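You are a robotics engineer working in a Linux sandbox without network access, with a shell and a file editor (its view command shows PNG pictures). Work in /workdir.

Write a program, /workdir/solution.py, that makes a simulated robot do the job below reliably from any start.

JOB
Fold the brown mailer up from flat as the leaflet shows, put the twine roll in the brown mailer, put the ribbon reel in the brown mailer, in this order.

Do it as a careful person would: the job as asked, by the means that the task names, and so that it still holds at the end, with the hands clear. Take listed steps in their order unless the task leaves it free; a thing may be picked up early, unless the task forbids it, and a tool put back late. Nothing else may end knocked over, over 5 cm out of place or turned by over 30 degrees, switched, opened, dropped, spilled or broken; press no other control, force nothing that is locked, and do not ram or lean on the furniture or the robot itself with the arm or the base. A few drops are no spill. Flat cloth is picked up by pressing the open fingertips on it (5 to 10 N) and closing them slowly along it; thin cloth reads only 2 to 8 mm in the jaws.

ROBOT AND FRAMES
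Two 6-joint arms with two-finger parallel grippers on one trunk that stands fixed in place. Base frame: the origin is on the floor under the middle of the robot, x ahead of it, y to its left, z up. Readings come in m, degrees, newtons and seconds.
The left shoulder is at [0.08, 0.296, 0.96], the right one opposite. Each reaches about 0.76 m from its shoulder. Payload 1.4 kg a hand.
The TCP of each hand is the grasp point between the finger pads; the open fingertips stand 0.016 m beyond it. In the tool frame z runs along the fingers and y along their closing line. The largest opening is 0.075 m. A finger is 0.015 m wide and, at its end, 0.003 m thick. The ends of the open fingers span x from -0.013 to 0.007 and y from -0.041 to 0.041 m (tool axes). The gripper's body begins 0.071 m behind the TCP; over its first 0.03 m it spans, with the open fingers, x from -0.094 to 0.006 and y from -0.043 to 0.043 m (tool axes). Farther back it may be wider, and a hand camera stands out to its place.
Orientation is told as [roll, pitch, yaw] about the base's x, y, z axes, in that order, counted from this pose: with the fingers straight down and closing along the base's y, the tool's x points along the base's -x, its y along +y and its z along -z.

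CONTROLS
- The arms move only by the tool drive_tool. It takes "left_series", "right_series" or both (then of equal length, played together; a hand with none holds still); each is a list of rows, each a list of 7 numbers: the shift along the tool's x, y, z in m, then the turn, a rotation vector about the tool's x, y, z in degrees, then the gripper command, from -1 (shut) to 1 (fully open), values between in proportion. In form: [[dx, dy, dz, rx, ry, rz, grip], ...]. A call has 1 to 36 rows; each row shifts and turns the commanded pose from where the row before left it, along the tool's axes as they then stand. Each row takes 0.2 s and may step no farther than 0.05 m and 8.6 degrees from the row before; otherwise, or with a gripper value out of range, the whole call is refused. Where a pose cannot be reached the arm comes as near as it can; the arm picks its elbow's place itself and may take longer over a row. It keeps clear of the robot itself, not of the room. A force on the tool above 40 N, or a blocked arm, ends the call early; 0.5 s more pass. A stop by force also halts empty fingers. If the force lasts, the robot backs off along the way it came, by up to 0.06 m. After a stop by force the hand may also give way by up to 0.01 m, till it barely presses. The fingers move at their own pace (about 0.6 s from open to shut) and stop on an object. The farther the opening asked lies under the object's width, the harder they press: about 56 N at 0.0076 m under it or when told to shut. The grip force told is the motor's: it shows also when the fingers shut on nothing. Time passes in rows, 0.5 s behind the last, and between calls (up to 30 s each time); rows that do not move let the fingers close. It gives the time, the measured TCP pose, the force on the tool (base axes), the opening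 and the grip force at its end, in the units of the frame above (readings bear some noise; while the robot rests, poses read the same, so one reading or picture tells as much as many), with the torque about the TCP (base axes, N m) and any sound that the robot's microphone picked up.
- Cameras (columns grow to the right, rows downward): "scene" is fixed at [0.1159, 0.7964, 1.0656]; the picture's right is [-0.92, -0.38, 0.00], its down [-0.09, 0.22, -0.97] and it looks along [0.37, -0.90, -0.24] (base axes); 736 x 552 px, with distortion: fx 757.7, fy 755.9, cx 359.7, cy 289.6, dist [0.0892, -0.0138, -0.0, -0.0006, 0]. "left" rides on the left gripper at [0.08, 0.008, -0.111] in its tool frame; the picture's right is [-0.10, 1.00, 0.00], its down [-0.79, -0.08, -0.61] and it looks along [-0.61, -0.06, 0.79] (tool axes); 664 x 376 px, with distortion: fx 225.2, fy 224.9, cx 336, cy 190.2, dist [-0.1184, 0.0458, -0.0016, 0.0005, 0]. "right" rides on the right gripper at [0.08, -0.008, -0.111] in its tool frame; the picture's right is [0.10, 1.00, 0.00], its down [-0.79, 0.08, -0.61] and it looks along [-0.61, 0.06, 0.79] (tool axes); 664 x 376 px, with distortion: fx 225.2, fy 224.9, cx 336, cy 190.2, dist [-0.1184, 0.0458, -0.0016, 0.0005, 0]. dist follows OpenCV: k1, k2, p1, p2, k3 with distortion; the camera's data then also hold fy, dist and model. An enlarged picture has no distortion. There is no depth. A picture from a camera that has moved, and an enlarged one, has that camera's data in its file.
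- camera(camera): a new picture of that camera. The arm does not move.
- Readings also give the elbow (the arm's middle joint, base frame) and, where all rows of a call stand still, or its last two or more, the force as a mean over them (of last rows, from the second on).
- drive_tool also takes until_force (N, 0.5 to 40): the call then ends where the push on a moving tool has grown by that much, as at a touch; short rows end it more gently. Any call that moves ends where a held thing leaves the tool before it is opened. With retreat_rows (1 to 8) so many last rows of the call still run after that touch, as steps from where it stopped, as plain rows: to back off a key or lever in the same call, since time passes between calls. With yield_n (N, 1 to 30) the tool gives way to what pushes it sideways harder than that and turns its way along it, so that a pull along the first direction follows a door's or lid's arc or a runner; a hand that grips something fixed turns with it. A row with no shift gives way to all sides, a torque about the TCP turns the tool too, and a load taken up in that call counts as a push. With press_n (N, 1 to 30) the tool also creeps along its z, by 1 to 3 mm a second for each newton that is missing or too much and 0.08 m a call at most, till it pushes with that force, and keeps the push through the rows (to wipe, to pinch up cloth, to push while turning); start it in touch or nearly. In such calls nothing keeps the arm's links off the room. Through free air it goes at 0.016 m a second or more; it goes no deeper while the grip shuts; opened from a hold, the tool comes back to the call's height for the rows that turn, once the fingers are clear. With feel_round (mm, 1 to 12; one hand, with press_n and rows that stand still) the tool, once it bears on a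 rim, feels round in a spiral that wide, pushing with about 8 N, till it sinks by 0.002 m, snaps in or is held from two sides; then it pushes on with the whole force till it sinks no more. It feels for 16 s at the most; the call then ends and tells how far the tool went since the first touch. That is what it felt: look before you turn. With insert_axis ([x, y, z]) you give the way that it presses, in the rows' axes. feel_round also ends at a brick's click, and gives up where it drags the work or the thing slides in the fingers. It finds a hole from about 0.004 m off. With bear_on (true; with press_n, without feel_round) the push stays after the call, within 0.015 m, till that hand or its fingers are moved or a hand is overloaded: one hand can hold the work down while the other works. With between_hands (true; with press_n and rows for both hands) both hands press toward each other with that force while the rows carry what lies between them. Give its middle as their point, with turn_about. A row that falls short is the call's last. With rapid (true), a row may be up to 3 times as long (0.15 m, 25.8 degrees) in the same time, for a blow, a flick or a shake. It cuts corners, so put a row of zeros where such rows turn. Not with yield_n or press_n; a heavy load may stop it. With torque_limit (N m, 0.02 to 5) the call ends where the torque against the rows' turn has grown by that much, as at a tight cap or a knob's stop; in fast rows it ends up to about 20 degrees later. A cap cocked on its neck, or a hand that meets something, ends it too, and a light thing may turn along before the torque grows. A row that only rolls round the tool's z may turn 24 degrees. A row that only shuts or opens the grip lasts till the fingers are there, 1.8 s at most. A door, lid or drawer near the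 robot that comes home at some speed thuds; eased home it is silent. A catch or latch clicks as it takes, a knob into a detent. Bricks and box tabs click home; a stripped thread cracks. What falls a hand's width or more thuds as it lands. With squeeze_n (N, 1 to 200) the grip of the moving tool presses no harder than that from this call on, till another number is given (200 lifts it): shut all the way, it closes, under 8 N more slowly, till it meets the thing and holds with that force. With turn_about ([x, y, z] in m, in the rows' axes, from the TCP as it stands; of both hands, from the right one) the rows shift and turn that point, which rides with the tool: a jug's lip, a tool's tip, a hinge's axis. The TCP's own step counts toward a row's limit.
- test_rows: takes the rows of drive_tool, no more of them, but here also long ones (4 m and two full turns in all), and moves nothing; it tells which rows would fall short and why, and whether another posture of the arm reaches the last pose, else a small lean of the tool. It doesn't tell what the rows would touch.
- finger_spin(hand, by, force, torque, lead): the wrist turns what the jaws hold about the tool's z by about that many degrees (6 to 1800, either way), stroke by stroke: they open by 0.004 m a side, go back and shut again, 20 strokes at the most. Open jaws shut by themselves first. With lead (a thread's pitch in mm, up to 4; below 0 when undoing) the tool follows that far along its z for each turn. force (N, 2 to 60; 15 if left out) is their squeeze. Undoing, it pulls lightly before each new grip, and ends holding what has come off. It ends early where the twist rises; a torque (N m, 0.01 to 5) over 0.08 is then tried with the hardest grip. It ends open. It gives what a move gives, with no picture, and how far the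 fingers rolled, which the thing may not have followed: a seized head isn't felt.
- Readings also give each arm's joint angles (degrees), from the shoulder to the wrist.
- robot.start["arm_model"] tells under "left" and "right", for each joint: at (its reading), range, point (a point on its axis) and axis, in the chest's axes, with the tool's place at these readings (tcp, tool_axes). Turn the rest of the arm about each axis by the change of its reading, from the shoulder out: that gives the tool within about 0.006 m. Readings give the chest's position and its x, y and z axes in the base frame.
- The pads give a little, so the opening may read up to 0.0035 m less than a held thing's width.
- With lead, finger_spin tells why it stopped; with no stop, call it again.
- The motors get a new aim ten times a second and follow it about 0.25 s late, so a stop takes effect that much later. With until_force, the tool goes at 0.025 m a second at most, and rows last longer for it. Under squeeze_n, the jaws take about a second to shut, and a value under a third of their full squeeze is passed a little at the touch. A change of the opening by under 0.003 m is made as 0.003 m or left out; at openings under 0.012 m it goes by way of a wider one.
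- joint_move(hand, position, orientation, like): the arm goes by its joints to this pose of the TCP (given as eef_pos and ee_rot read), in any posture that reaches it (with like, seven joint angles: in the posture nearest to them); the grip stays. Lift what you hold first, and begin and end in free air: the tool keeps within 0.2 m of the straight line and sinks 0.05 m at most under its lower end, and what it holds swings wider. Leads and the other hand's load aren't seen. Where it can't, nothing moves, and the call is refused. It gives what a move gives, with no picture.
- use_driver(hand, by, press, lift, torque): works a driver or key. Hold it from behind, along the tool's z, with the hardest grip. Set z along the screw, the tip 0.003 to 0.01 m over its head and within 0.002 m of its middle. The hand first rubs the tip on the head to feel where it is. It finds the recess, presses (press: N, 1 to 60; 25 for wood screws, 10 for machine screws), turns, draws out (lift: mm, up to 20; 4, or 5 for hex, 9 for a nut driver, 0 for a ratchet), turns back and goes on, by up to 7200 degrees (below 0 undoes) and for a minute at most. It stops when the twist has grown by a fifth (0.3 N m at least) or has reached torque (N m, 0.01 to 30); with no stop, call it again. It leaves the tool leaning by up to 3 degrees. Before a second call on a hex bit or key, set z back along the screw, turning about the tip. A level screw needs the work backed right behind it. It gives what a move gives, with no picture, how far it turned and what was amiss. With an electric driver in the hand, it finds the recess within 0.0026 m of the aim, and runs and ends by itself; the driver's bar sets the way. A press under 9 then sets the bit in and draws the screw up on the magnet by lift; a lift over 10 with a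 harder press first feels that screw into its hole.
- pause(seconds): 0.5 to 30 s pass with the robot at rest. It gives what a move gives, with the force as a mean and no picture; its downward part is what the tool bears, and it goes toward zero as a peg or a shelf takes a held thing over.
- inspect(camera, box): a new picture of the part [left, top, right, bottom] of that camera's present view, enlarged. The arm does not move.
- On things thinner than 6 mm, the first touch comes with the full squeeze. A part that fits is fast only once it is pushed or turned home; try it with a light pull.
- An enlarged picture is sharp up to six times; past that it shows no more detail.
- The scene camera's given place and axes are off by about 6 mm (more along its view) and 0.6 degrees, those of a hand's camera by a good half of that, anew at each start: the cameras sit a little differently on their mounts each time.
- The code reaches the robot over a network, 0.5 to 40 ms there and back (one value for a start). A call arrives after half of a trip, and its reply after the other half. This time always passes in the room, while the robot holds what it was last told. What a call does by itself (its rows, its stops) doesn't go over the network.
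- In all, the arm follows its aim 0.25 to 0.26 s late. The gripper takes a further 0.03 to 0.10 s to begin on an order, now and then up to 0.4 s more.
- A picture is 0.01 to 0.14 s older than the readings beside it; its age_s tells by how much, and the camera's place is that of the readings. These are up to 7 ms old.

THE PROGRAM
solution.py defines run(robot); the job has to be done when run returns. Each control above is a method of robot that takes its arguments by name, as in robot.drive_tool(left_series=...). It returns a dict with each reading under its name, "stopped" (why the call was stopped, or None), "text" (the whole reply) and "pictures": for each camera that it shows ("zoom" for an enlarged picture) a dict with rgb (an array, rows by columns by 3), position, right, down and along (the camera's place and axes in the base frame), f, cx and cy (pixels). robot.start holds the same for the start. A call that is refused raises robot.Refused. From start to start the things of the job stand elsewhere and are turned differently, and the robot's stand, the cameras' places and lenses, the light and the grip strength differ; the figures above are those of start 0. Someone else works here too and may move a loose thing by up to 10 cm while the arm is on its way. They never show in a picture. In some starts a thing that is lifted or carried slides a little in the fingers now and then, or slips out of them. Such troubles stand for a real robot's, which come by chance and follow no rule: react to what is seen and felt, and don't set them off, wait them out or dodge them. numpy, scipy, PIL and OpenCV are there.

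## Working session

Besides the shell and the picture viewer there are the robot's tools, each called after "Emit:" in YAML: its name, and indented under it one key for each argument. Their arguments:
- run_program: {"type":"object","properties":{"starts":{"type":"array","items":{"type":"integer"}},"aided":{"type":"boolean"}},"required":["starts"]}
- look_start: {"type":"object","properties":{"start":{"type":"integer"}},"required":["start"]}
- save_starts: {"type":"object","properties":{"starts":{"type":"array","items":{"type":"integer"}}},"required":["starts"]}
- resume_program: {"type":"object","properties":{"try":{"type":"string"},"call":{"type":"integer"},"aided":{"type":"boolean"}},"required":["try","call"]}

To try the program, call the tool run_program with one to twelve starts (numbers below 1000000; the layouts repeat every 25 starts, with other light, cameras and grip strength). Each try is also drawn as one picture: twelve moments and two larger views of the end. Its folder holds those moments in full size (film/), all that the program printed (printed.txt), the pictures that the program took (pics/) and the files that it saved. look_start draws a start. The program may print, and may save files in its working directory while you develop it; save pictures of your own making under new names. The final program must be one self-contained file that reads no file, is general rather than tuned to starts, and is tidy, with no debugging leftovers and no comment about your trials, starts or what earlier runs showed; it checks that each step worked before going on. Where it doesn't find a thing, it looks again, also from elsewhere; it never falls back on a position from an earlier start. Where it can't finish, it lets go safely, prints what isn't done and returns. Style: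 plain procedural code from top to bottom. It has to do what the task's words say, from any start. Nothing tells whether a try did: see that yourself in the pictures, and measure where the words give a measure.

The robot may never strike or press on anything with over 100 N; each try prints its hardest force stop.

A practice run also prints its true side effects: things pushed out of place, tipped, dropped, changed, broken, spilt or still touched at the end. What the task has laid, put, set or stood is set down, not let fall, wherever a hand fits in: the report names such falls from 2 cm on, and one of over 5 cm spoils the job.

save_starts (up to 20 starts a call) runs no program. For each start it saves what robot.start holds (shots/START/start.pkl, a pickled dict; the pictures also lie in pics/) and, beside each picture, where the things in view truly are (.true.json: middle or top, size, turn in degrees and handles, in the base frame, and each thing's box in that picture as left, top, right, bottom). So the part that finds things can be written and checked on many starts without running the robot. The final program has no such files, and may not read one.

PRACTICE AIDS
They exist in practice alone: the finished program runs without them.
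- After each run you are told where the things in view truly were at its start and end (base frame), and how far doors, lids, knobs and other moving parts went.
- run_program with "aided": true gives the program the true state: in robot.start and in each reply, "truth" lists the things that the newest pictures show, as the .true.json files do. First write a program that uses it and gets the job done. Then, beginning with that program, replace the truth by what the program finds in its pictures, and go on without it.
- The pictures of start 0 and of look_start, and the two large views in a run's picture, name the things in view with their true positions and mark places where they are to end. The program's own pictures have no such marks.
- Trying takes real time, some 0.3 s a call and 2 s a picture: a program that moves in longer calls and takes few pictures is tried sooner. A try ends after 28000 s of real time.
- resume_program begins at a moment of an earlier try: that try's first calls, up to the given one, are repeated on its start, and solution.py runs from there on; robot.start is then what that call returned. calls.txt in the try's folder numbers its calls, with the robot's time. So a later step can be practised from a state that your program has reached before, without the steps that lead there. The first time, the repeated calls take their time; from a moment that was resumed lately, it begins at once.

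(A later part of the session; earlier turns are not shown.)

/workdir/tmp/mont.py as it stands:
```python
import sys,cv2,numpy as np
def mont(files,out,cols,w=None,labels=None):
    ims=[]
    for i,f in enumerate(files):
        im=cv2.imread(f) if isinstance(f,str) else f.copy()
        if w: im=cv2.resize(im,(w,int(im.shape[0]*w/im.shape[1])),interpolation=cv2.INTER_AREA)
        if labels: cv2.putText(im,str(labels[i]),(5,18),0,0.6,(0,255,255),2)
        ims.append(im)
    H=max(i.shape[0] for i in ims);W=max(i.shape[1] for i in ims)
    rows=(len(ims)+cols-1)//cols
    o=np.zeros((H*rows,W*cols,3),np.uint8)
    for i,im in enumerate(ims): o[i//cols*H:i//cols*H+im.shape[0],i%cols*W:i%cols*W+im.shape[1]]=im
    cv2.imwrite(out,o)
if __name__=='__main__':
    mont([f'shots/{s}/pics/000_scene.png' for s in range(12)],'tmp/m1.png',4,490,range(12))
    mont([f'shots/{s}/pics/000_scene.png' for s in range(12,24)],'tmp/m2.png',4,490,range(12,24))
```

View /workdir/tmp/m1.png

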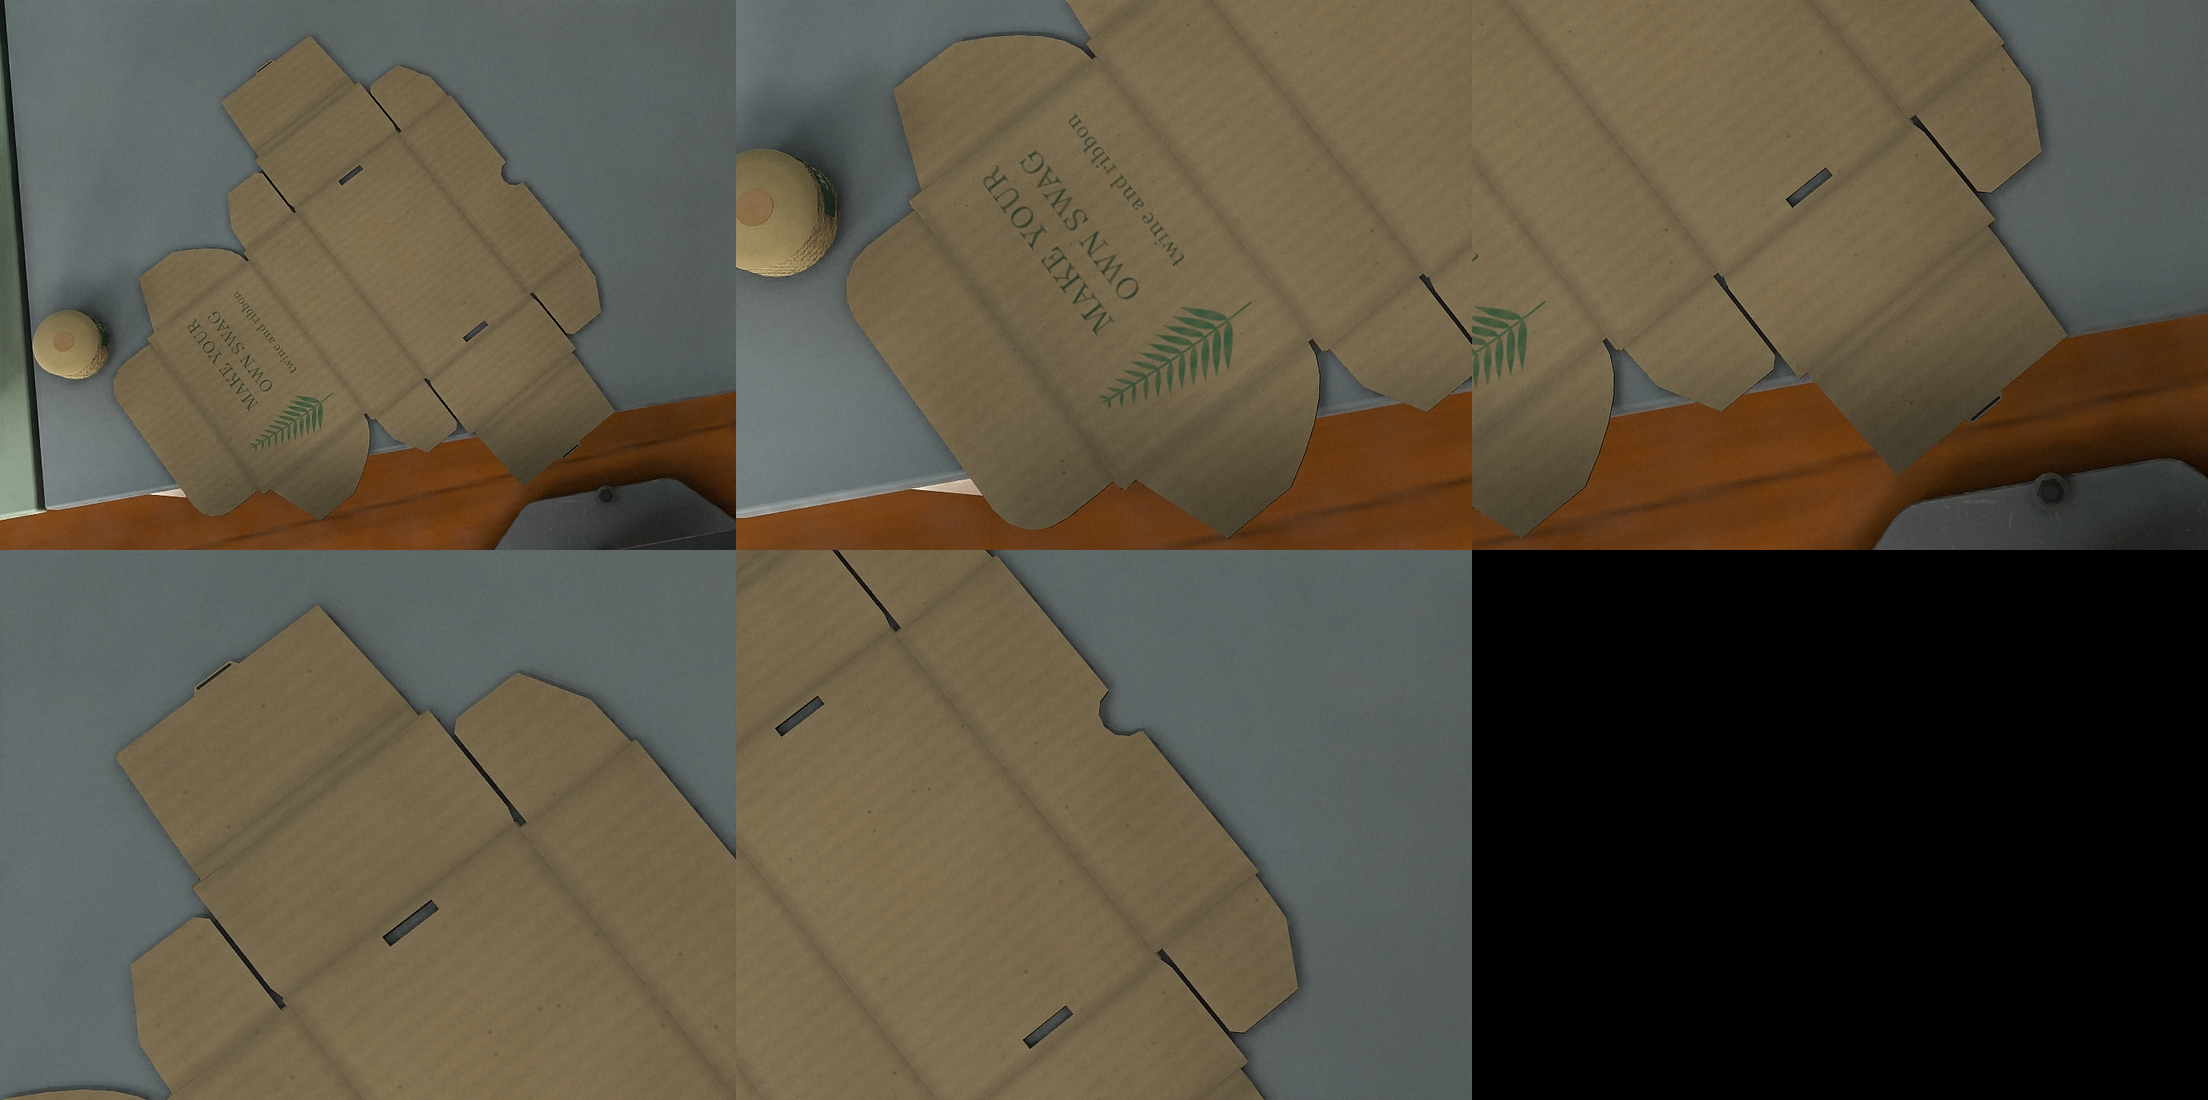

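```bash
cd /workdir; mkdir -p dev; cat > dev/base.py <<'E'
import numpy as np, cv2, pickle
from scipy.spatial.transform import Rotation as Rot
R0=np.diag([-1.,1.,-1.])
def rpy2R(r): return Rot.from_euler('xyz',r,degrees=True).as_matrix()@R0
def R2rpy(R): return Rot.from_matrix(R@R0).as_euler('xyz',degrees=True)
def rv(v): return Rot.from_rotvec(np.radians(v)).as_matrix()
def torv(R): return np.degrees(Rot.from_matrix(R).as_rotvec())
def A(*v): return np.array(v,float)
S={}
def init(robot):
    S['robot']=robot; S['last']=robot.start; S['cmd']={}; S['grip']={}
    for h in ('left','right'):
        S['cmd'][h]=meas(h); S['grip'][h]=robot.start[h+'_width']/0.0375-1
        S['grip'][h]=float(np.clip(S['grip'][h],-1,1))
def meas(h):
    r=S['last']; return np.array(r[h+'_eef_pos']),rpy2R(r[h+'_ee_rot'])
def force(h): return np.array(S['last'].get(h+'_mean force',S['last'][h+'_ft_force']))
def jmove(h,p,R,like=None):
    kw={} if like is None else dict(like=list(like))
    S['last']=S['robot'].joint_move(hand=h,position=[float(x) for x in p],orientation=[float(x) for x in R2rpy(R)],**kw)
    S['cmd'][h]=(np.array(p,float),R.copy())
    return S['last']
def rows(h,way,step=0.03,turn=8):
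    p,R=S['cmd'][h]; out=[]
    for w in way:
        q,Q=np.array(w[0],float),w[1]
        if len(w)>2: S['grip'][h]=w[2]
        d=torv(R.T@Q); n=int(max(1,np.ceil(np.linalg.norm(q-p)/step-1e-6),np.ceil(np.linalg.norm(d)/turn-1e-6)))
        dp=(q-p)/n
        for i in range(n):
            out.append([float(x) for x in (*(R.T@dp),*(d/n),S['grip'][h])]); R=R@rv(d/n)
        p,R=q,Q
    S['cmd'][h]=(p,R)
    return out
def drive(left=None,right=None,step=0.03,turn=8,still=0,**kw):
    ser={h:rows(h,w,step,turn) for h,w in (('left',left),('right',right)) if w is not None}
    n=max(len(s) for s in ser.values())+still
    for h,s in ser.items(): s+=[[0,0,0,0,0,0,S['grip'][h]]]*(n-len(s))
    for i in range(0,n,36):
        r=S['last']=S['robot'].drive_tool(**{h+'_series':s[i:i+36] for h,s in ser.items()},**kw)
        if r['stopped']:
            print('STOP',r['stopped'])
            for h in ser: S['cmd'][h]=meas(h)
            break
    return r
def go(h,*way,**kw): return drive(**{h:list(way)},**kw)
def grip(h,g,**kw): return go(h,(*S['cmd'][h],g),**kw)
def project(pic,P):
    P=np.atleast_2d(P)-pic['position']; z=P@pic['along']; x=P@pic['right']/z; y=P@pic['down']/z
    if 'dist' in pic:
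        k1,k2,p1,p2,k3=pic['dist']; r2=x*x+y*y; g=1+k1*r2+k2*r2*r2
        x,y=x*g+2*p1*x*y+p2*(r2+2*x*x),y*g+p1*(r2+2*y*y)+2*p2*x*y
    return np.stack([pic['f']*x+pic['cx'],pic.get('fy',pic['f'])*y+pic['cy']],1)
def zoom(cam,P,rad):
    pic=S['robot'].start['pictures'][cam] if cam=='scene' and 'scene' not in S else S[cam]
    c=project(pic,P)[0]; w=rad*pic['f']/((np.array(P)-pic['position'])@pic['along'])
    H,W=pic['rgb'].shape[:2]; h=w*H/W
    c=np.clip(c,[w,h],[W-w,H-h])
    r=S['robot'].inspect(camera=cam,box=[int(c[0]-w),int(c[1]-h),int(c[0]+w),int(c[1]+h)])
    S['tr']=r.get('truth')
    return r['pictures']['zoom']
def snap(cam):
    r=S['robot'].camera(camera=cam); S['tr']=r.get('truth'); S[cam]=r['pictures'][cam]; return S[cam]
E
cat > dev/e1.py <<'E'
def run(robot):
    init(robot)
    p=A(0.40,0.30,0.86)
    jmove('left',p,rpy2R([0,0,-33]))
    for yaw,g in ((-33,1),(-33,-1),(57,-1),(57,1),(12,1),(-123,1),(-123,-1)):
        go('left',(p,rpy2R([0,0,yaw]),g),still=4)
        print(S['last']['left_eef_pos'],S['last']['left_ee_rot'],S['last']['left_width'])
        zoom('scene',p+A(0,0,0.06),0.13)
        if yaw==-33: snap('left')
    S['last']=None
E
cat dev/base.py dev/e1.py > solution.py
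```

```text
(no output)
```

Emit:
run_program:
  starts: [17]

```text
start 17: the program ran to its end; ended at 20 s after 17 calls; force stops 0; side effects: none; picture: runs/006_start17/film.png
truly, at the start (base frame, m): brown mailer middle [0.495, 0.081, 0.741], turned -3.0 degrees; twine roll middle [0.437, 0.431, 0.759], turned -49.0 degrees; brown mailer inside top [0.495, 0.085, 0.743], turned -3.0 degrees; ribbon reel middle [0.555, -0.203, 0.75], turned 149.0 degrees; brown mailer left inner wall middle [0.322, 0.091, 0.741], turned to -0.0 degrees (shut 90.0, open 0.0); brown mailer left wall top middle [0.351, 0.089, 0.741], turned to -0.0 degrees (shut 90.0, open 0.0); brown mailer left back ear middle [0.393, 0.164, 0.741], turned to 0.0 degrees (shut 90.0, open 0.0); brown mailer left outer wall middle [0.38, 0.088, 0.741], turned to -0.0 degrees (shut 90.0, open 0.0); brown mailer left lid wing middle [0.408, 0.241, 0.741], turned to 0.0 degrees (shut 90.0, open 0.0); brown mailer left front ear middle [0.384, 0.011, 0.741], turned to -0.0 degrees (shut 90.0, open 0.0); brown mailer back wall middle [0.5, 0.159, 0.741], turned to -0.0 degrees (shut 90.0, open 0.0); brown mailer lid middle [0.504, 0.235, 0.741], turned to -0.0 degrees (shut 90.0, open 0.0); brown mailer front wall middle [0.491, 0.003, 0.741], turned to 0.0 degrees (shut 90.0, open 0.0); brown mailer tuck flap middle [0.508, 0.308, 0.741], turned to -0.0 degrees (shut 90.0, open 0.0); brown mailer right lid wing middle [0.6, 0.23, 0.741], turned to 0.0 degrees (shut 90.0, open 0.0); brown mailer right back ear middle [0.607, 0.151, 0.741], turned to 0.0 degrees (shut 90.0, open 0.0)
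truly, at the end (base frame, m): brown mailer middle [0.495, 0.081, 0.741], turned -3.0 degrees; twine roll middle [0.437, 0.431, 0.759], turned -49.0 degrees; brown mailer inside top [0.495, 0.085, 0.743], turned -3.0 degrees; ribbon reel middle [0.555, -0.203, 0.75], turned 149.0 degrees; brown mailer left lid wing middle [0.408, 0.241, 0.741], turned to 0.0 degrees (shut 90.0, open 0.0); brown mailer tuck flap middle [0.508, 0.308, 0.741], turned to -0.0 degrees (shut 90.0, open 0.0); brown mailer lid middle [0.504, 0.235, 0.741], turned to -0.0 degrees (shut 90.0, open 0.0); brown mailer left back ear middle [0.393, 0.164, 0.741], turned to 0.0 degrees (shut 90.0, open 0.0); brown mailer back wall middle [0.5, 0.159, 0.741], turned to -0.0 degrees (shut 90.0, open 0.0); brown mailer left outer wall middle [0.38, 0.088, 0.741], turned to -0.0 degrees (shut 90.0, open 0.0); brown mailer right lid wing middle [0.6, 0.23, 0.741], turned to 0.0 degrees (shut 90.0, open 0.0); brown mailer left wall top middle [0.351, 0.089, 0.741], turned to -0.0 degrees (shut 90.0, open 0.0); brown mailer left inner wall middle [0.322, 0.091, 0.741], turned to -0.0 degrees (shut 90.0, open 0.0); brown mailer right back ear middle [0.607, 0.151, 0.741], turned to 0.0 degrees (shut 90.0, open 0.0); brown mailer left front ear middle [0.384, 0.011, 0.741], turned to -0.0 degrees (shut 90.0, open 0.0); brown mailer right outer wall middle [0.61, 0.074, 0.741], turned to -0.0 degrees (shut 90.0, open 0.0)
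truly, parts that move: brown mailer left inner wall turns from 90 (shut) to 0 (open) degrees: -0 at the start, -0 to -0 on the way, -0 at the end; brown mailer left wall top turns from 90 (shut) to 0 (open) degrees: -0 at the start, -0 to -0 on the way, -0 at the end; brown mailer left back ear turns from 90 (shut) to 0 (open) degrees: 0 at the start, 0 to 0 on the way, 0 at the end; brown mailer left outer wall turns from 90 (shut) to 0 (open) degrees: -0 at the start, -0 to -0 on the way, -0 at the end; brown mailer left lid wing turns from 90 (shut) to 0 (open) degrees: 0 at the start, 0 to 0 on the way, 0 at the end; brown mailer left front ear turns from 90 (shut) to 0 (open) degrees: -0 at the start, -0 to -0 on the way, -0 at the end; brown mailer back wall turns from 90 (shut) to 0 (open) degrees: -0 at the start, -0 to -0 on the way, -0 at the end; brown mailer lid turns from 90 (shut) to 0 (open) degrees: -0 at the start, -0 to -0 on the way, -0 at the end
[0.4014, 0.3007, 0.8626] [0.5, -0.2, -32.7] 0.075
[0.4004, 0.3006, 0.8615] [0.2, -0.2, -33.1] 0.0
[0.3989, 0.2992, 0.8584] [0.4, 0.4, 56.4] 0.0
[0.3992, 0.2994, 0.8586] [0.3, 0.1, 56.9] 0.0749
[0.3997, 0.3005, 0.8604] [0.0, 0.0, 12.2] 0.0749
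[0.3979, 0.2993, 0.8584] [-0.4, -0.2, -122.8] 0.0749
[0.3974, 0.2994, 0.8592] [-0.2, -0.2, -122.8] 0.0
```

```bash
cd /workdir; cat > tmp/zm.py <<'E'
import sys,glob,cv2,numpy as np
sys.path.insert(0,'/workdir/tmp')
from mont import mont
run=sys.argv[1] if len(sys.argv)>1 and sys.argv[1]!='-' else sorted(glob.glob('/workdir/runs/*'),key=lambda s:int(s.split('/')[-1].split('_')[0]))[-1]
if not run.startswith('/'): run=glob.glob(f'/workdir/runs/{run}*')[0]
pat=sys.argv[2] if len(sys.argv)>2 else '*'
cols=int(sys.argv[3]) if len(sys.argv)>3 else 4
w=int(sys.argv[4]) if len(sys.argv)>4 else 490
f=[x for x in sorted(glob.glob(f'{run}/pics/{pat}.png')) if '/000_' not in x] if '/' not in pat else sorted(glob.glob(f'{run}/{pat}.png'))
if len(sys.argv)>5: f=eval('f['+sys.argv[5]+']')
ims=[]
for x in f:
    im=cv2.imread(x).astype(float); g=np.log(0.45)/np.log(max(im.mean(),10)/255); ims.append((255*(im/255)**min(g,1)).astype(np.uint8))
mont(ims,'/workdir/tmp/m1.png',cols,w,[x.split('/')[-1][:-4] for x in f]); print(run,len(f))
E
python3 tmp/zm.py - '*' 3 640
```

```text
/workdir/runs/006_start17 9
```

View /workdir/tmp/m1.png

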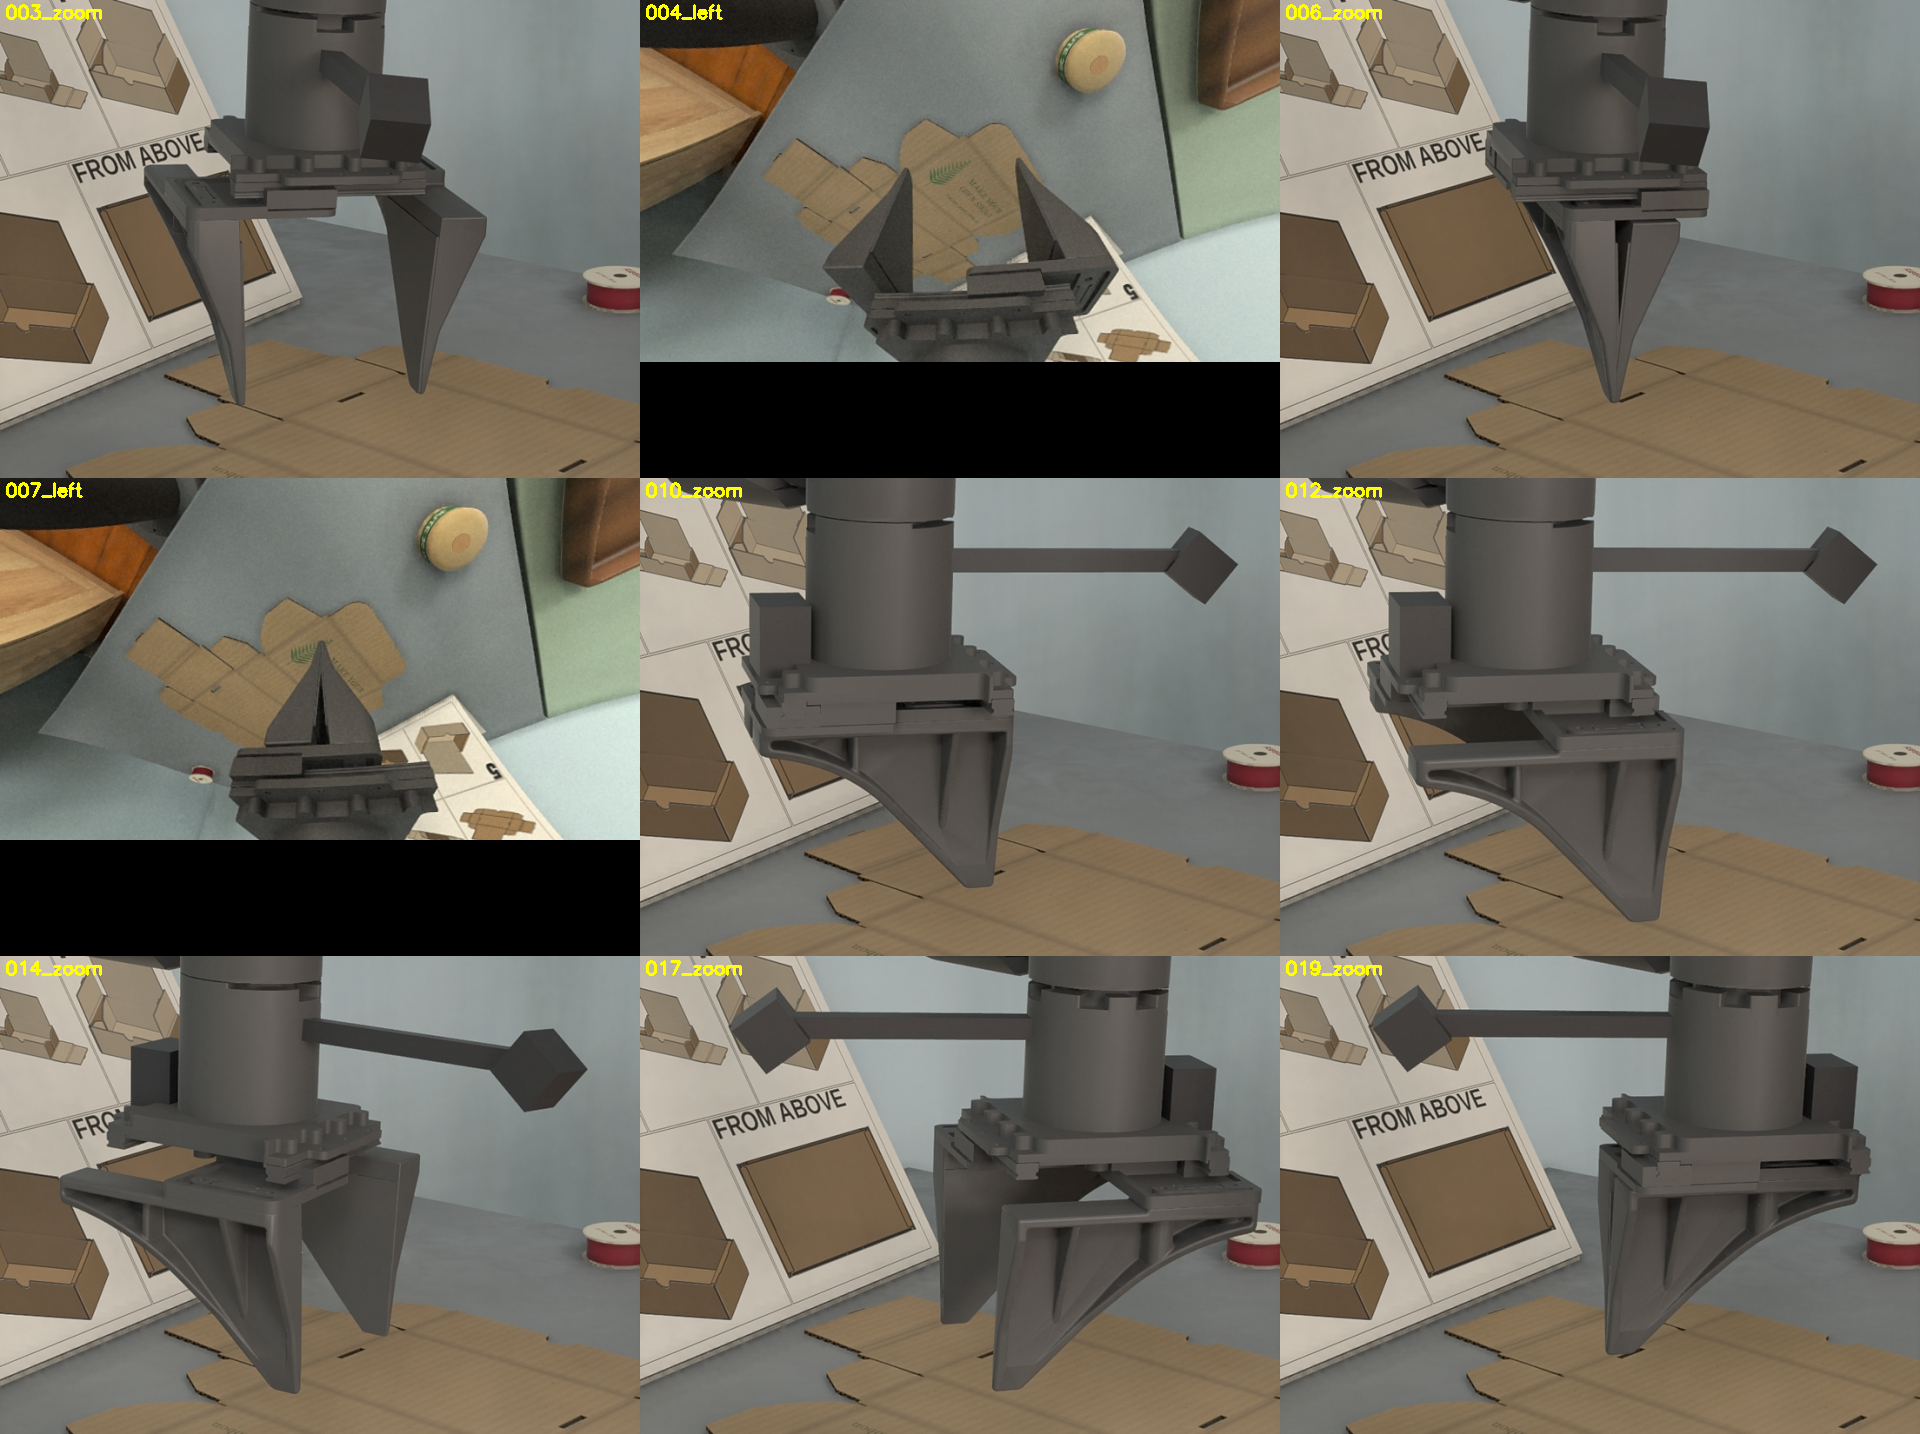

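```bash
cd /workdir; cat > dev/aid.py <<'E'
SH={'front wall':'F','back wall':'B','lid':'lid','tuck flap':'tuck','left front ear':'lfe','right front ear':'rfe','left back ear':'lbe','right back ear':'rbe','left outer wall':'lo','left wall top':'lt','left inner wall':'li','right outer wall':'ro','right wall top':'rt','right inner wall':'ri','left lid wing':'lw','right lid wing':'rw'}
def truth():
    return {t['name']:t for t in (S['last'].get('truth') or S.get('tr') or [])}
def tpose():
    m=truth()['brown mailer']; return np.array(m['centre'][:2]+[0.74]),rv([0,0,m['yaw']])
def rep(tag,h=None):
    T=truth(); m=T.get('brown mailer')
    s=' '.join(f"{v}{T['brown mailer '+k]['now']:.0f}" for k,v in SH.items() if 'brown mailer '+k in T and abs(T['brown mailer '+k]['now'])>0.6)
    e=''
    if h and m:
        c,M=tpose(); e=f" {h[0]}:{np.round(M.T@(meas(h)[0]-c)*1000).astype(int).tolist()} f{np.round(M.T@force(h)).astype(int).tolist()}"
    snd=[l for l in S['last']['text'].split('\n') if 'sound' in l or 'heard' in l]
    print(tag,'|',s,'|',(m['centre'],m['yaw'],m['tilt']) if m else '',e,*snd)
E
cat > dev/e2.py <<'E'
def run(robot):
    init(robot)
    S['scene']=robot.start['pictures']['scene']
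    c,M=tpose()
    W=lambda u,v,z: c+M@A(u,v,z)/1000
    yaw=truth()['brown mailer']['yaw']+90
    Z=rv([0,0,yaw])
    RL=Z@rpy2R([-25,0,0])
    RR=Z@rv([0,-25,0])@rv([25,0,0])@rpy2R([0,0,-90])
    jmove('left',W(-60,0,100),RL); grip('left',-1)
    jmove('right',W(50,-135,100),RR); grip('right',-1)
    zoom('scene',c,0.25)
    go('left',(W(-60,0,35),RL))
    r=go('left',(W(-60,0,-5),RL),step=0.005,until_force=6); rep('Ltouch','left')
    r=go('left',S['cmd']['left'],still=5,press_n=10,bear_on=True); rep('Lpress','left'); print(r['text'][-600:])
    go('right',(W(50,-135,35),RR))
    r=go('right',(W(50,-135,-5),RR),step=0.005,until_force=5); rep('Rtouch','right')
    go('right',S['cmd']['right'],still=3); rep('rest','right')
    p0=M.T@(meas('right')[0]-c)*1000
    zoom('scene',c,0.15)
    for v in (-125,-120,-116,-112,-108,-104):
        go('right',(W(p0[0],v,p0[2]-1),RR),step=0.004,still=1); rep(f'v{v}','right')
    zoom('scene',c,0.15)
    for a in (5,10,20,30,45,60,75,90):
        a_=np.radians(a)
        go('right',(W(p0[0],-58-45*np.cos(a_),p0[2]+45*np.sin(a_)),RR),step=0.004,still=1); rep(f'a{a}','right')
    zoom('scene',c,0.15)
    go('right',(W(p0[0],-110,p0[2]+45),RR),step=0.008,still=3); rep(f'back','right')
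    for v in (-45,-35,-25):
        go('right',(W(p0[0],v,p0[2]+30),RR),step=0.008,still=1); rep(f'over','right')
        go('right',(W(p0[0],-100,p0[2]+30),RR),step=0.008,still=3); rep(f'back','right')
    zoom('scene',c,0.15)
    S['last']=robot.pause(seconds=30); rep('30s')
    S['last']=robot.pause(seconds=30); rep('60s')
E
cat dev/base.py dev/aid.py dev/e2.py > solution.py
```

```text
(no output)
```

Emit:
run_program:
  starts: [3]
  aided: true

```text
start 3: the program crashed; ended at 3 s after 3 calls; force stops 0; side effects: none; picture: runs/007_start3/film.png
truly, at the start (base frame, m): brown mailer middle [0.489, -0.023, 0.741], turned -95.0 degrees; twine roll middle [0.485, 0.248, 0.759], turned -127.0 degrees; brown mailer inside top [0.493, -0.024, 0.743], turned -95.0 degrees; ribbon reel middle [0.378, -0.278, 0.75], turned 155.0 degrees; wooden tray middle [0.515, 0.495, 0.754], turned -90.0 degrees; brown mailer right inner wall middle [0.473, -0.197, 0.741], turned to -0.0 degrees (shut 90.0, open 0.0); brown mailer left inner wall middle [0.505, 0.15, 0.741], turned to -0.0 degrees (shut 90.0, open 0.0)
truly, at the end (base frame, m): brown mailer middle [0.489, -0.023, 0.741], turned -95.0 degrees; twine roll middle [0.485, 0.248, 0.759], turned -127.0 degrees; brown mailer inside top [0.493, -0.024, 0.743], turned -95.0 degrees; ribbon reel middle [0.378, -0.278, 0.75], turned 155.0 degrees; brown mailer left outer wall middle [0.5, 0.091, 0.741], turned to -0.0 degrees (shut 90.0, open 0.0); brown mailer left wall top middle [0.502, 0.121, 0.741], turned to -0.0 degrees (shut 90.0, open 0.0); brown mailer left front ear middle [0.423, 0.09, 0.741], turned to -0.0 degrees (shut 90.0, open 0.0); brown mailer left back ear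 middle [0.575, 0.076, 0.741], turned to 0.0 degrees (shut 90.0, open 0.0); brown mailer front wall middle [0.412, -0.016, 0.741], turned to 0.0 degrees (shut 90.0, open 0.0); brown mailer back wall middle [0.567, -0.031, 0.741], turned to -0.0 degrees (shut 90.0, open 0.0); brown mailer left inner wall middle [0.505, 0.15, 0.741], turned to -0.0 degrees (shut 90.0, open 0.0); brown mailer left lid wing middle [0.652, 0.058, 0.741], turned to 0.0 degrees (shut 90.0, open 0.0); brown mailer lid middle [0.643, -0.037, 0.741], turned to -0.0 degrees (shut 90.0, open 0.0); brown mailer right outer wall middle [0.479, -0.138, 0.741], turned to -0.0 degrees (shut 90.0, open 0.0); brown mailer right front ear middle [0.403, -0.123, 0.741], turned to -0.0 degrees (shut 90.0, open 0.0); brown mailer right back ear middle [0.556, -0.137, 0.741], turned to 0.0 degrees (shut 90.0, open 0.0)
truly, parts that move: brown mailer right inner wall turns from 90 (shut) to 0 (open) degrees: -0 at the start, -0 to -0 on the way, -0 at the end; brown mailer left inner wall turns from 90 (shut) to 0 (open) degrees: -0 at the start, -0 to -0 on the way, -0 at the end; brown mailer left outer wall turns from 90 (shut) to 0 (open) degrees: -0 at the start, -0 to -0 on the way, -0 at the end; brown mailer left front ear turns from 90 (shut) to 0 (open) degrees: -0 at the start, -0 to -0 on the way, -0 at the end; brown mailer left wall top turns from 90 (shut) to 0 (open) degrees: -0 at the start, -0 to -0 on the way, -0 at the end; brown mailer front wall turns from 90 (shut) to 0 (open) degrees: 0 at the start, 0 to 0 on the way, 0 at the end; brown mailer left back ear turns from 90 (shut) to 0 (open) degrees: 0 at the start, 0 to 0 on the way, 0 at the end; brown mailer back wall turns from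 90 (shut) to 0 (open) degrees: -0 at the start, -0 to -0 on the way, -0 at the end
Traceback (most recent call last):
  File "solution.py", line 87, in run
    jmove('right',W(50,-135,100),RR); grip('right',-1)
    ~~~~~^^^^^^^^^^^^^^^^^^^^^^^^^^^
  File "solution.py", line 20, in jmove
    S['last']=S['robot'].joint_move(hand=h,position=[float(x) for x in p],orientation=[float(x) for x in R2rpy(R)],**kw)
              ~~~~~~~~~~~~~~~~~~~~~^^^^^^^^^^^^^^^^^^^^^^^^^^^^^^^^^^^^^^^^^^^^^^^^^^^^^^^^^^^^^^^^^^^^^^^^^^^^^^^^^^^^^
Refused: it found no way there; nothing moved
```

```bash
cd /workdir; cat > dev/kin.py <<'E'
JJ=[0,1,3,4,5,6]
def arm_init(start):
    S['arm']={}
    C=np.array(start['chest axes']).T; c=np.array(start['chest position'])
    for h,m in start['arm_model'].items():
        ax=np.array(m['axis'])[JJ]@C.T; ax/=np.linalg.norm(ax,axis=1)[:,None]
        S['arm'][h]=dict(at=np.array(m['at'])[JJ],rng=np.array(m['range'])[JJ],pt=np.array(m['point'])[JJ]@C.T+c,ax=ax,
            p=C@np.array(m['tcp'])+c,R=Rot.from_matrix(C@np.array(m['tool_axes']).T).as_matrix())
def fk(h,q,full=False):
    m=S['arm'][h]; R=np.eye(3); t=np.zeros(3); pts=[]; axs=[]
    for a,p,d in zip(m['ax'],m['pt'],np.radians(q-m['at'])):
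        pts.append(R@p+t); axs.append(R@a)
        Q=cv2.Rodrigues(a*d)[0]; t=t+R@(p-Q@p); R=R@Q
    if full: return R@m['p']+t,R@m['R'],np.array(pts),np.array(axs)
    return R@m['p']+t,R@m['R']
def ik(h,p,R,q0=None):
    m=S['arm'][h]; s=1 if h=='right' else -1
    if q0 is None:
        az=np.degrees(np.arctan2(p[1]-m['pt'][0][1],p[0]-m['pt'][0][0]))
        q0=A(s*az,40,90,50,90,0); Rq=fk(h,q0)[1]; d=Rq.T@R
        q0[5]=np.degrees(np.arctan2(d[1,0]-d[0,1],d[0,0]+d[1,1]))*s
    q=np.array(q0,float)
    for i in range(40):
        P,Q,pts,axs=fk(h,q,True)
        e=np.r_[p-P,0.2*cv2.Rodrigues(R@Q.T)[0].ravel()]
        if np.linalg.norm(e)<1e-4: break
        J=np.vstack([np.cross(axs,P-pts).T,0.2*axs.T])
        dq=np.degrees(J.T@np.linalg.solve(J@J.T+1e-4*np.eye(6),e)); q+=dq*min(1,25/np.abs(dq).max())
    q=(q+180)%360-180
    mar=np.minimum(q-m['rng'][:,0],m['rng'][:,1]-q)
    return q,(mar.min() if np.linalg.norm(e)<1e-3 else -99)
def joints(h): return np.array(S['last'][h+'_joint angles'])[JJ]
E
cat > tmp/t1.py <<'E'
exec(open('dev/base.py').read()); exec(open('dev/kin.py').read())
st=pickle.load(open('shots/0/start.pkl','rb')); arm_init(st)
for s in (1,2,3):
    t=pickle.load(open(f'shots/{s}/start.pkl','rb'))
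    for h in ('left','right'):
        q=np.array(t[h+'_joint angles'])[JJ]; p,R=fk(h,q); print(p-t[h+'_eef_pos'],R2rpy(R)-t[h+'_ee_rot'], ik(h,np.array(t[h+'_eef_pos']),rpy2R(t[h+'_ee_rot']))[0]-q)
np.set_printoptions(precision=0,suppress=True)
for p in (A(.32,0,.76),A(.42,0,.76),A(.52,0,.76),A(.62,0,.76),A(.42,.12,.76),A(.42,0,.9)):
  for r in ([0,0,0],[0,0,90],[0,0,-90],[0,0,180]):
    print(p*100,r,ik('right',p,rpy2R(r)))
E
python3 tmp/t1.py
```

```text
[-3.17765391e-04  1.39351405e-04 -9.07062710e-05] [-0.02004086  0.07542218  0.1324703 ] [ 0.05883591 -0.04268282  0.01292966 -0.04588236 -0.02606285 -0.07364364]
[ 0.00036557  0.00028715 -0.00013417] [0.03194102 0.06772195 0.01070251] [-0.07248959 -0.11417902  0.12399466 -0.08924125 -0.01233834 -0.06223404]
[-2.57901367e-06  7.97343515e-05 -4.29446316e-05] [0.01362125 0.03724738 0.03508337] [ 0.01773626 -0.03058241  0.02814882 -0.03974178  0.01055332 -0.01648786]
[-9.91908875e-05  4.01266249e-06 -4.91511210e-05] [-0.00863057  0.01364637  0.01958985] [-0.01234902  0.00247135 -0.01560619 -0.00441195 -0.00180482  0.00731574]
[ 1.31621683e-04 -1.52553554e-04  7.22606398e-05] [ 0.02672767  0.01512864 -0.0698347 ] [-0.06407928  0.00020631  0.01343517 -0.01311982 -0.0306099   0.00598935]
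[ 6.85884580e-05 -1.73557982e-04  2.57725017e-04] [-0.08256876 -0.07241013  0.01175386] [ 0.00413745  0.0552536   0.01112207  0.03945523 -0.02522727  0.01639903]
[32.  0. 76.] [0, 0, 0] (array([45., 48., 89., 43., 90., 45.]), np.float64(44.749140950531256))
[32.  0. 76.] [0, 0, 90] (array([ 53.,  49.,  87.,  44.,  90., -37.]), np.float64(44.01023148373142))
[32.  0. 76.] [0, 0, -90] (array([ 45.,  37., 109.,  34.,  90., 135.]), np.float64(-16.601453909868837))
[32.  0. 76.] [0, 0, 180] (array([  54.,   38.,  108.,   34.,   90., -126.]), np.float64(-7.701647040700294))
[42.  0. 76.] [0, 0, 0] (array([37., 66., 54., 60., 90., 37.]), np.float64(27.630589462121975))
[42.  0. 76.] [0, 0, 90] (array([ 44.,  64.,  57.,  59.,  90., -46.]), np.float64(29.207876301816725))
[42.  0. 76.] [0, 0, -90] (array([ 35.,  51.,  84.,  46.,  90., 125.]), np.float64(-7.4530524417822335))
[42.  0. 76.] [0, 0, 180] (array([  44.,   49.,   86.,   45.,   90., -136.]), np.float64(-18.445733498386318))
[52.  0. 76.] [0, 0, 0] (array([31., 97., -9., 87., 90., 31.]), -99)
[52.  0. 76.] [0, 0, 90] (array([ 37.,  94.,  -3.,  87.,  90., -54.]), -99)
[52.  0. 76.] [0, 0, -90] (array([ 29.,  75.,  34.,  70.,  90., 119.]), np.float64(-1.126680118292711))
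[52.  0. 76.] [0, 0, 180] (array([  36.,   69.,   47.,   64.,   90., -144.]), np.float64(-26.166209873537525))
[62.  0. 76.] [0, 0, 0] (array([ 26.,  97., -10.,  77.,  90.,  28.]), -99)
[62.  0. 76.] [0, 0, 90] (array([ 32.,  98., -10.,  78.,  90., -61.]), -99)
[62.  0. 76.] [0, 0, -90] (array([ 25.,  98., -10.,  82.,  90., 116.]), -99)
[62.  0. 76.] [0, 0, 180] (array([  30.,   98.,  -10.,   84.,   90., -151.]), -99)
[42. 12. 76.] [0, 0, 0] (array([46., 96., -7., 87., 90., 47.]), -99)
[42. 12. 76.] [0, 0, 90] (array([ 52.,  97., -10.,  86.,  90., -38.]), -99)
[42. 12. 76.] [0, 0, -90] (array([ 46.,  72.,  41.,  67.,  90., 136.]), np.float64(-18.279647745711827))
[42. 12. 76.] [0, 0, 180] (array([  53.,   75.,   35.,   70.,   90., -127.]), np.float64(-8.920690443944153))
[42.  0. 90.] [0, 0, 0] (array([37., 67., 20., 94., 90., 37.]), np.float64(-5.716095854797288))
[42.  0. 90.] [0, 0, 90] (array([ 44.,  61.,  30.,  88.,  90., -46.]), np.float64(-0.33512109625831954))
[42.  0. 90.] [0, 0, -90] (array([ 35.,  40.,  68.,  71.,  90., 125.]), np.float64(-7.453426295288352))
[42.  0. 90.] [0, 0, 180] (array([  44.,   39.,   71.,   70.,   90., -136.]), np.float64(-18.44392242400349))
```

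```bash
cd /workdir; python3 - <<'E'
s=open('dev/e2.py').read()
s=s.replace("RR=Z@rv([0,-25,0])@rv([25,0,0])@rpy2R([0,0,-90])","RR=Z@rv([0,-35,0])@rpy2R([0,0,90])")
s=s.replace("jmove('left',W(-60,0,100),RL);","arm_init(robot.start); print(ik('left',W(-60,0,0),RL),ik('right',W(50,-135,0),RR)); jmove('left',W(-60,0,100),RL);")
s=s.replace("    zoom('scene',c,0.25)\n","    snap('right')\n")
s=s.replace("zoom('scene',c,0.15)","zoom('scene',c,0.2)")
open('dev/e2.py','w').write(s)
E
cat dev/base.py dev/kin.py dev/aid.py dev/e2.py > solution.py
```

```text
(no output)
```

Emit:
run_program:
  starts: [1]
  aided: true

```text
start 1: the program ran to its end; ended at 110 s after 38 calls; force stops 0; side effects: box is still touched; picture: runs/008_start1/film.png
truly, at the start (base frame, m): brown mailer middle [0.451, -0.003, 0.741], turned -104.0 degrees; twine roll middle [0.454, 0.301, 0.759], turned -32.0 degrees; brown mailer inside top [0.455, -0.004, 0.743], turned -104.0 degrees; ribbon reel middle [0.453, -0.247, 0.75], turned -46.0 degrees; wooden tray middle [0.465, 0.595, 0.754], turned -90.0 degrees; brown mailer right inner wall middle [0.408, -0.171, 0.741], turned to -0.0 degrees (shut 90.0, open 0.0); brown mailer right wall top middle [0.415, -0.143, 0.741], turned to -0.0 degrees (shut 90.0, open 0.0); brown mailer left front ear middle [0.403, 0.12, 0.741], turned to -0.0 degrees (shut 90.0, open 0.0)
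truly, at the end (base frame, m): brown mailer middle [0.463, -0.012, 0.741], turned -97.0 degrees; twine roll middle [0.454, 0.301, 0.759], turned -32.0 degrees; brown mailer inside top [0.467, -0.013, 0.743], turned -97.0 degrees; ribbon reel middle [0.453, -0.247, 0.75], turned -46.0 degrees; brown mailer left outer wall middle [0.478, 0.102, 0.742], turned to 0.0 degrees (shut 90.0, open 0.0); brown mailer front wall middle [0.386, -0.002, 0.742], turned to 0.1 degrees (shut 90.0, open 0.0); brown mailer right front ear middle [0.373, -0.109, 0.742], turned to -0.0 degrees (shut 90.0, open 0.0); brown mailer left wall top middle [0.481, 0.131, 0.742], turned to -0.0 degrees (shut 90.0, open 0.0); brown mailer left back ear middle [0.553, 0.084, 0.742], turned to 0.0 degrees (shut 90.0, open 0.0); brown mailer left front ear middle [0.401, 0.104, 0.742], turned to 0.0 degrees (shut 90.0, open 0.0); brown mailer back wall middle [0.54, -0.022, 0.741], turned to 0.0 degrees (shut 90.0, open 0.0); brown mailer left inner wall middle [0.485, 0.16, 0.742], turned to -0.0 degrees (shut 90.0, open 0.0); brown mailer right outer wall middle [0.448, -0.126, 0.741], turned to 0.0 degrees (shut 90.0, open 0.0); brown mailer right wall top middle [0.444, -0.156, 0.742], turned to -0.0 degrees (shut 90.0, open 0.0); brown mailer left lid wing middle [0.629, 0.063, 0.742], turned to 0.0 degrees (shut 90.0, open 0.0); brown mailer lid middle [0.616, -0.032, 0.742], turned to -0.0 degrees (shut 90.0, open 0.0)
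truly, parts that move: brown mailer right inner wall turns from 90 (shut) to 0 (open) degrees: -0 at the start, -0 to -0 on the way, -0 at the end; brown mailer right wall top turns from 90 (shut) to 0 (open) degrees: -0 at the start, -0 to -0 on the way, -0 at the end; brown mailer left front ear turns from 90 (shut) to 0 (open) degrees: -0 at the start, -0 to -0 on the way, 0 at the end; brown mailer left outer wall turns from 90 (shut) to 0 (open) degrees: -0 at the start, -0 to -0 on the way, 0 at the end; brown mailer left wall top turns from 90 (shut) to 0 (open) degrees: -0 at the start, -0 to -0 on the way, -0 at the end; brown mailer left back ear turns from 90 (shut) to 0 (open) degrees: 0 at the start, 0 to 0.1 on the way, 0 at the end; brown mailer back wall turns from 90 (shut) to 0 (open) degrees: -0 at the start, -0 to -0 on the way, 0 at the end; brown mailer front wall turns from 90 (shut) to 0 (open) degrees: 0 at the start, 0 to 0.1 on the way, 0.1 at the end
9, 0.1988, 1.071]
right_eef_pos: [0.3078, -0.0181, 0.8411]
right_ee_rot: [-34.8, -0.1, 76.1]
right_ft_force: [1.0, 0.7, -0.2]
right_mean force: [0.17, 0.26, 0.11]
right_torque: [-0.02, 0.02, -0.04]
right_width: 0.0
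right_grip_force: 41.8
right_joint angles: [64.4, 32.0, 0.0, 103.6, 36.2, 124.0, -14.1]
right_elbow: [0.1289, -0.1557, 1.184]
left joints allow a turn about the tool's z of: [130.0, -110.0]
chest position: [0.0001, -0.0002, 0.96]
chest axes: [[1.0, 0.0, 0.0], [0.0, 1.0, 0.0], [0.0, 0.0, 1.0]]
STOP stopped in row 6 (right hand): the force on the tool changed by as much as was asked; the commanded pose now lies on the row's line, as far along as the tool got
Rtouch |  | ([0.451, -0.004, 0.741], -104.0, 0)  r:[48, -136, 16] f[-2, 0, -1]
rest |  | ([0.451, -0.004, 0.741], -104.0, 0)  r:[49, -136, 16] f[-2, 0, -1]
v-125 |  | ([0.454, -0.006, 0.741], -103.0, 0)  r:[47, -133, 15] f[2, -2, 1]
v-120 |  | ([0.457, -0.007, 0.741], -101.0, 0)  r:[43, -133, 15] f[3, -1, 2]
v-116 |  | ([0.457, -0.007, 0.741], -101.0, 0)  r:[43, -132, 15] f[1, -4, 1]
v-112 |  | ([0.457, -0.008, 0.741], -101.0, 0)  r:[42, -131, 15] f[2, -4, 3]
v-108 |  | ([0.457, -0.008, 0.741], -100.0, 0)  r:[40, -131, 15] f[2, -5, 2]
v-104 |  | ([0.459, -0.009, 0.741], -100.0, 0)  r:[39, -131, 15] f[4, -7, 4]
a5 |  | ([0.463, -0.011, 0.741], -98.0, 0)  r:[35, -130, 16] f[2, -3, 0]
a10 |  | ([0.463, -0.011, 0.741], -97.0, 0)  r:[33, -130, 17] f[-1, -2, 0]
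a20 |  | ([0.463, -0.011, 0.741], -97.0, 0)  r:[30, -123, 26] f[0, -1, 0]
a30 |  | ([0.463, -0.012, 0.741], -97.0, 0)  r:[29, -119, 33] f[0, 1, -2]
a45 |  | ([0.463, -0.012, 0.741], -97.0, 0)  r:[30, -111, 43] f[-6, 1, -3]
a60 |  | ([0.463, -0.012, 0.741], -97.0, 0)  r:[32, -101, 50] f[-2, -1, 1]
a75 |  | ([0.463, -0.012, 0.741], -97.0, 0)  r:[34, -89, 56] f[0, 0, -1]
a90 |  | ([0.463, -0.012, 0.741], -97.0, 0)  r:[35, -77, 61] f[1, 0, 0]
back |  | ([0.463, -0.012, 0.741], -97.0, 0)  r:[28, -128, 59] f[-3, 1, -2]
over |  | ([0.463, -0.012, 0.741], -97.0, 0)  r:[37, -64, 50] f[2, 0, 1]
back |  | ([0.463, -0.012, 0.741], -97.0, 0)  r:[30, -118, 44] f[-2, 2, -2]
over |  | ([0.463, -0.012, 0.741], -97.0, 0)  r:[38, -54, 50] f[2, -1, 0]
back |  | ([0.463, -0.012, 0.741], -97.0, 0)  r:[29, -118, 44] f[-2, 1, -2]
over |  | ([0.463, -0.012, 0.741], -97.0, 0)  r:[39, -45, 49] f[1, -1, 1]
back |  | ([0.463, -0.012, 0.741], -97.0, 0)  r:[30, -118, 45] f[-3, 2, -2]
30s |  | ([0.463, -0.012, 0.741], -97.0, 0) 
60s |  | ([0.463, -0.012, 0.741], -97.0, 0)
```

```bash
cd /workdir; head -12 runs/008_start1/printed.txt | cut -c1-400; python3 tmp/zm.py - '*' 3 600
```

```text
(array([21.9131834 , 67.37044071, 58.99948043, 49.9560146 , 65.25661767,
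        8.72200458]), np.float64(38.04398539625302)) (array([ 64.45588398,  46.45556021, 107.00756014,  18.55872366,
       124.19302446, -14.01208667]), np.float64(53.80697554393339))
STOP stopped in row 2 (left hand): the force on the tool changed by as much as was asked; the commanded pose now lies on the row's line, as far along as the tool got
Ltouch |  | ([0.451, -0.003, 0.741], -104.0, 0)  l:[-59, -1, 37] f[0, 1, -1]
Lpress |  | ([0.451, -0.003, 0.741], -104.0, 0)  l:[-52, 0, 20] f[-1, -3, 3]
ip_force: 39.3
left_joint angles: [22.9, 65.2, 0.0, 58.5, 52.0, 65.3, 9.8]
left_elbow: [0.299, 0.1988, 1.071]
right_eef_pos: [0.3078, -0.0181, 0.8411]
right_ee_rot: [-34.8, -0.1, 76.1]
right_ft_force: [1.0, 0.7, -0.2]
/workdir/runs/008_start1 5
```

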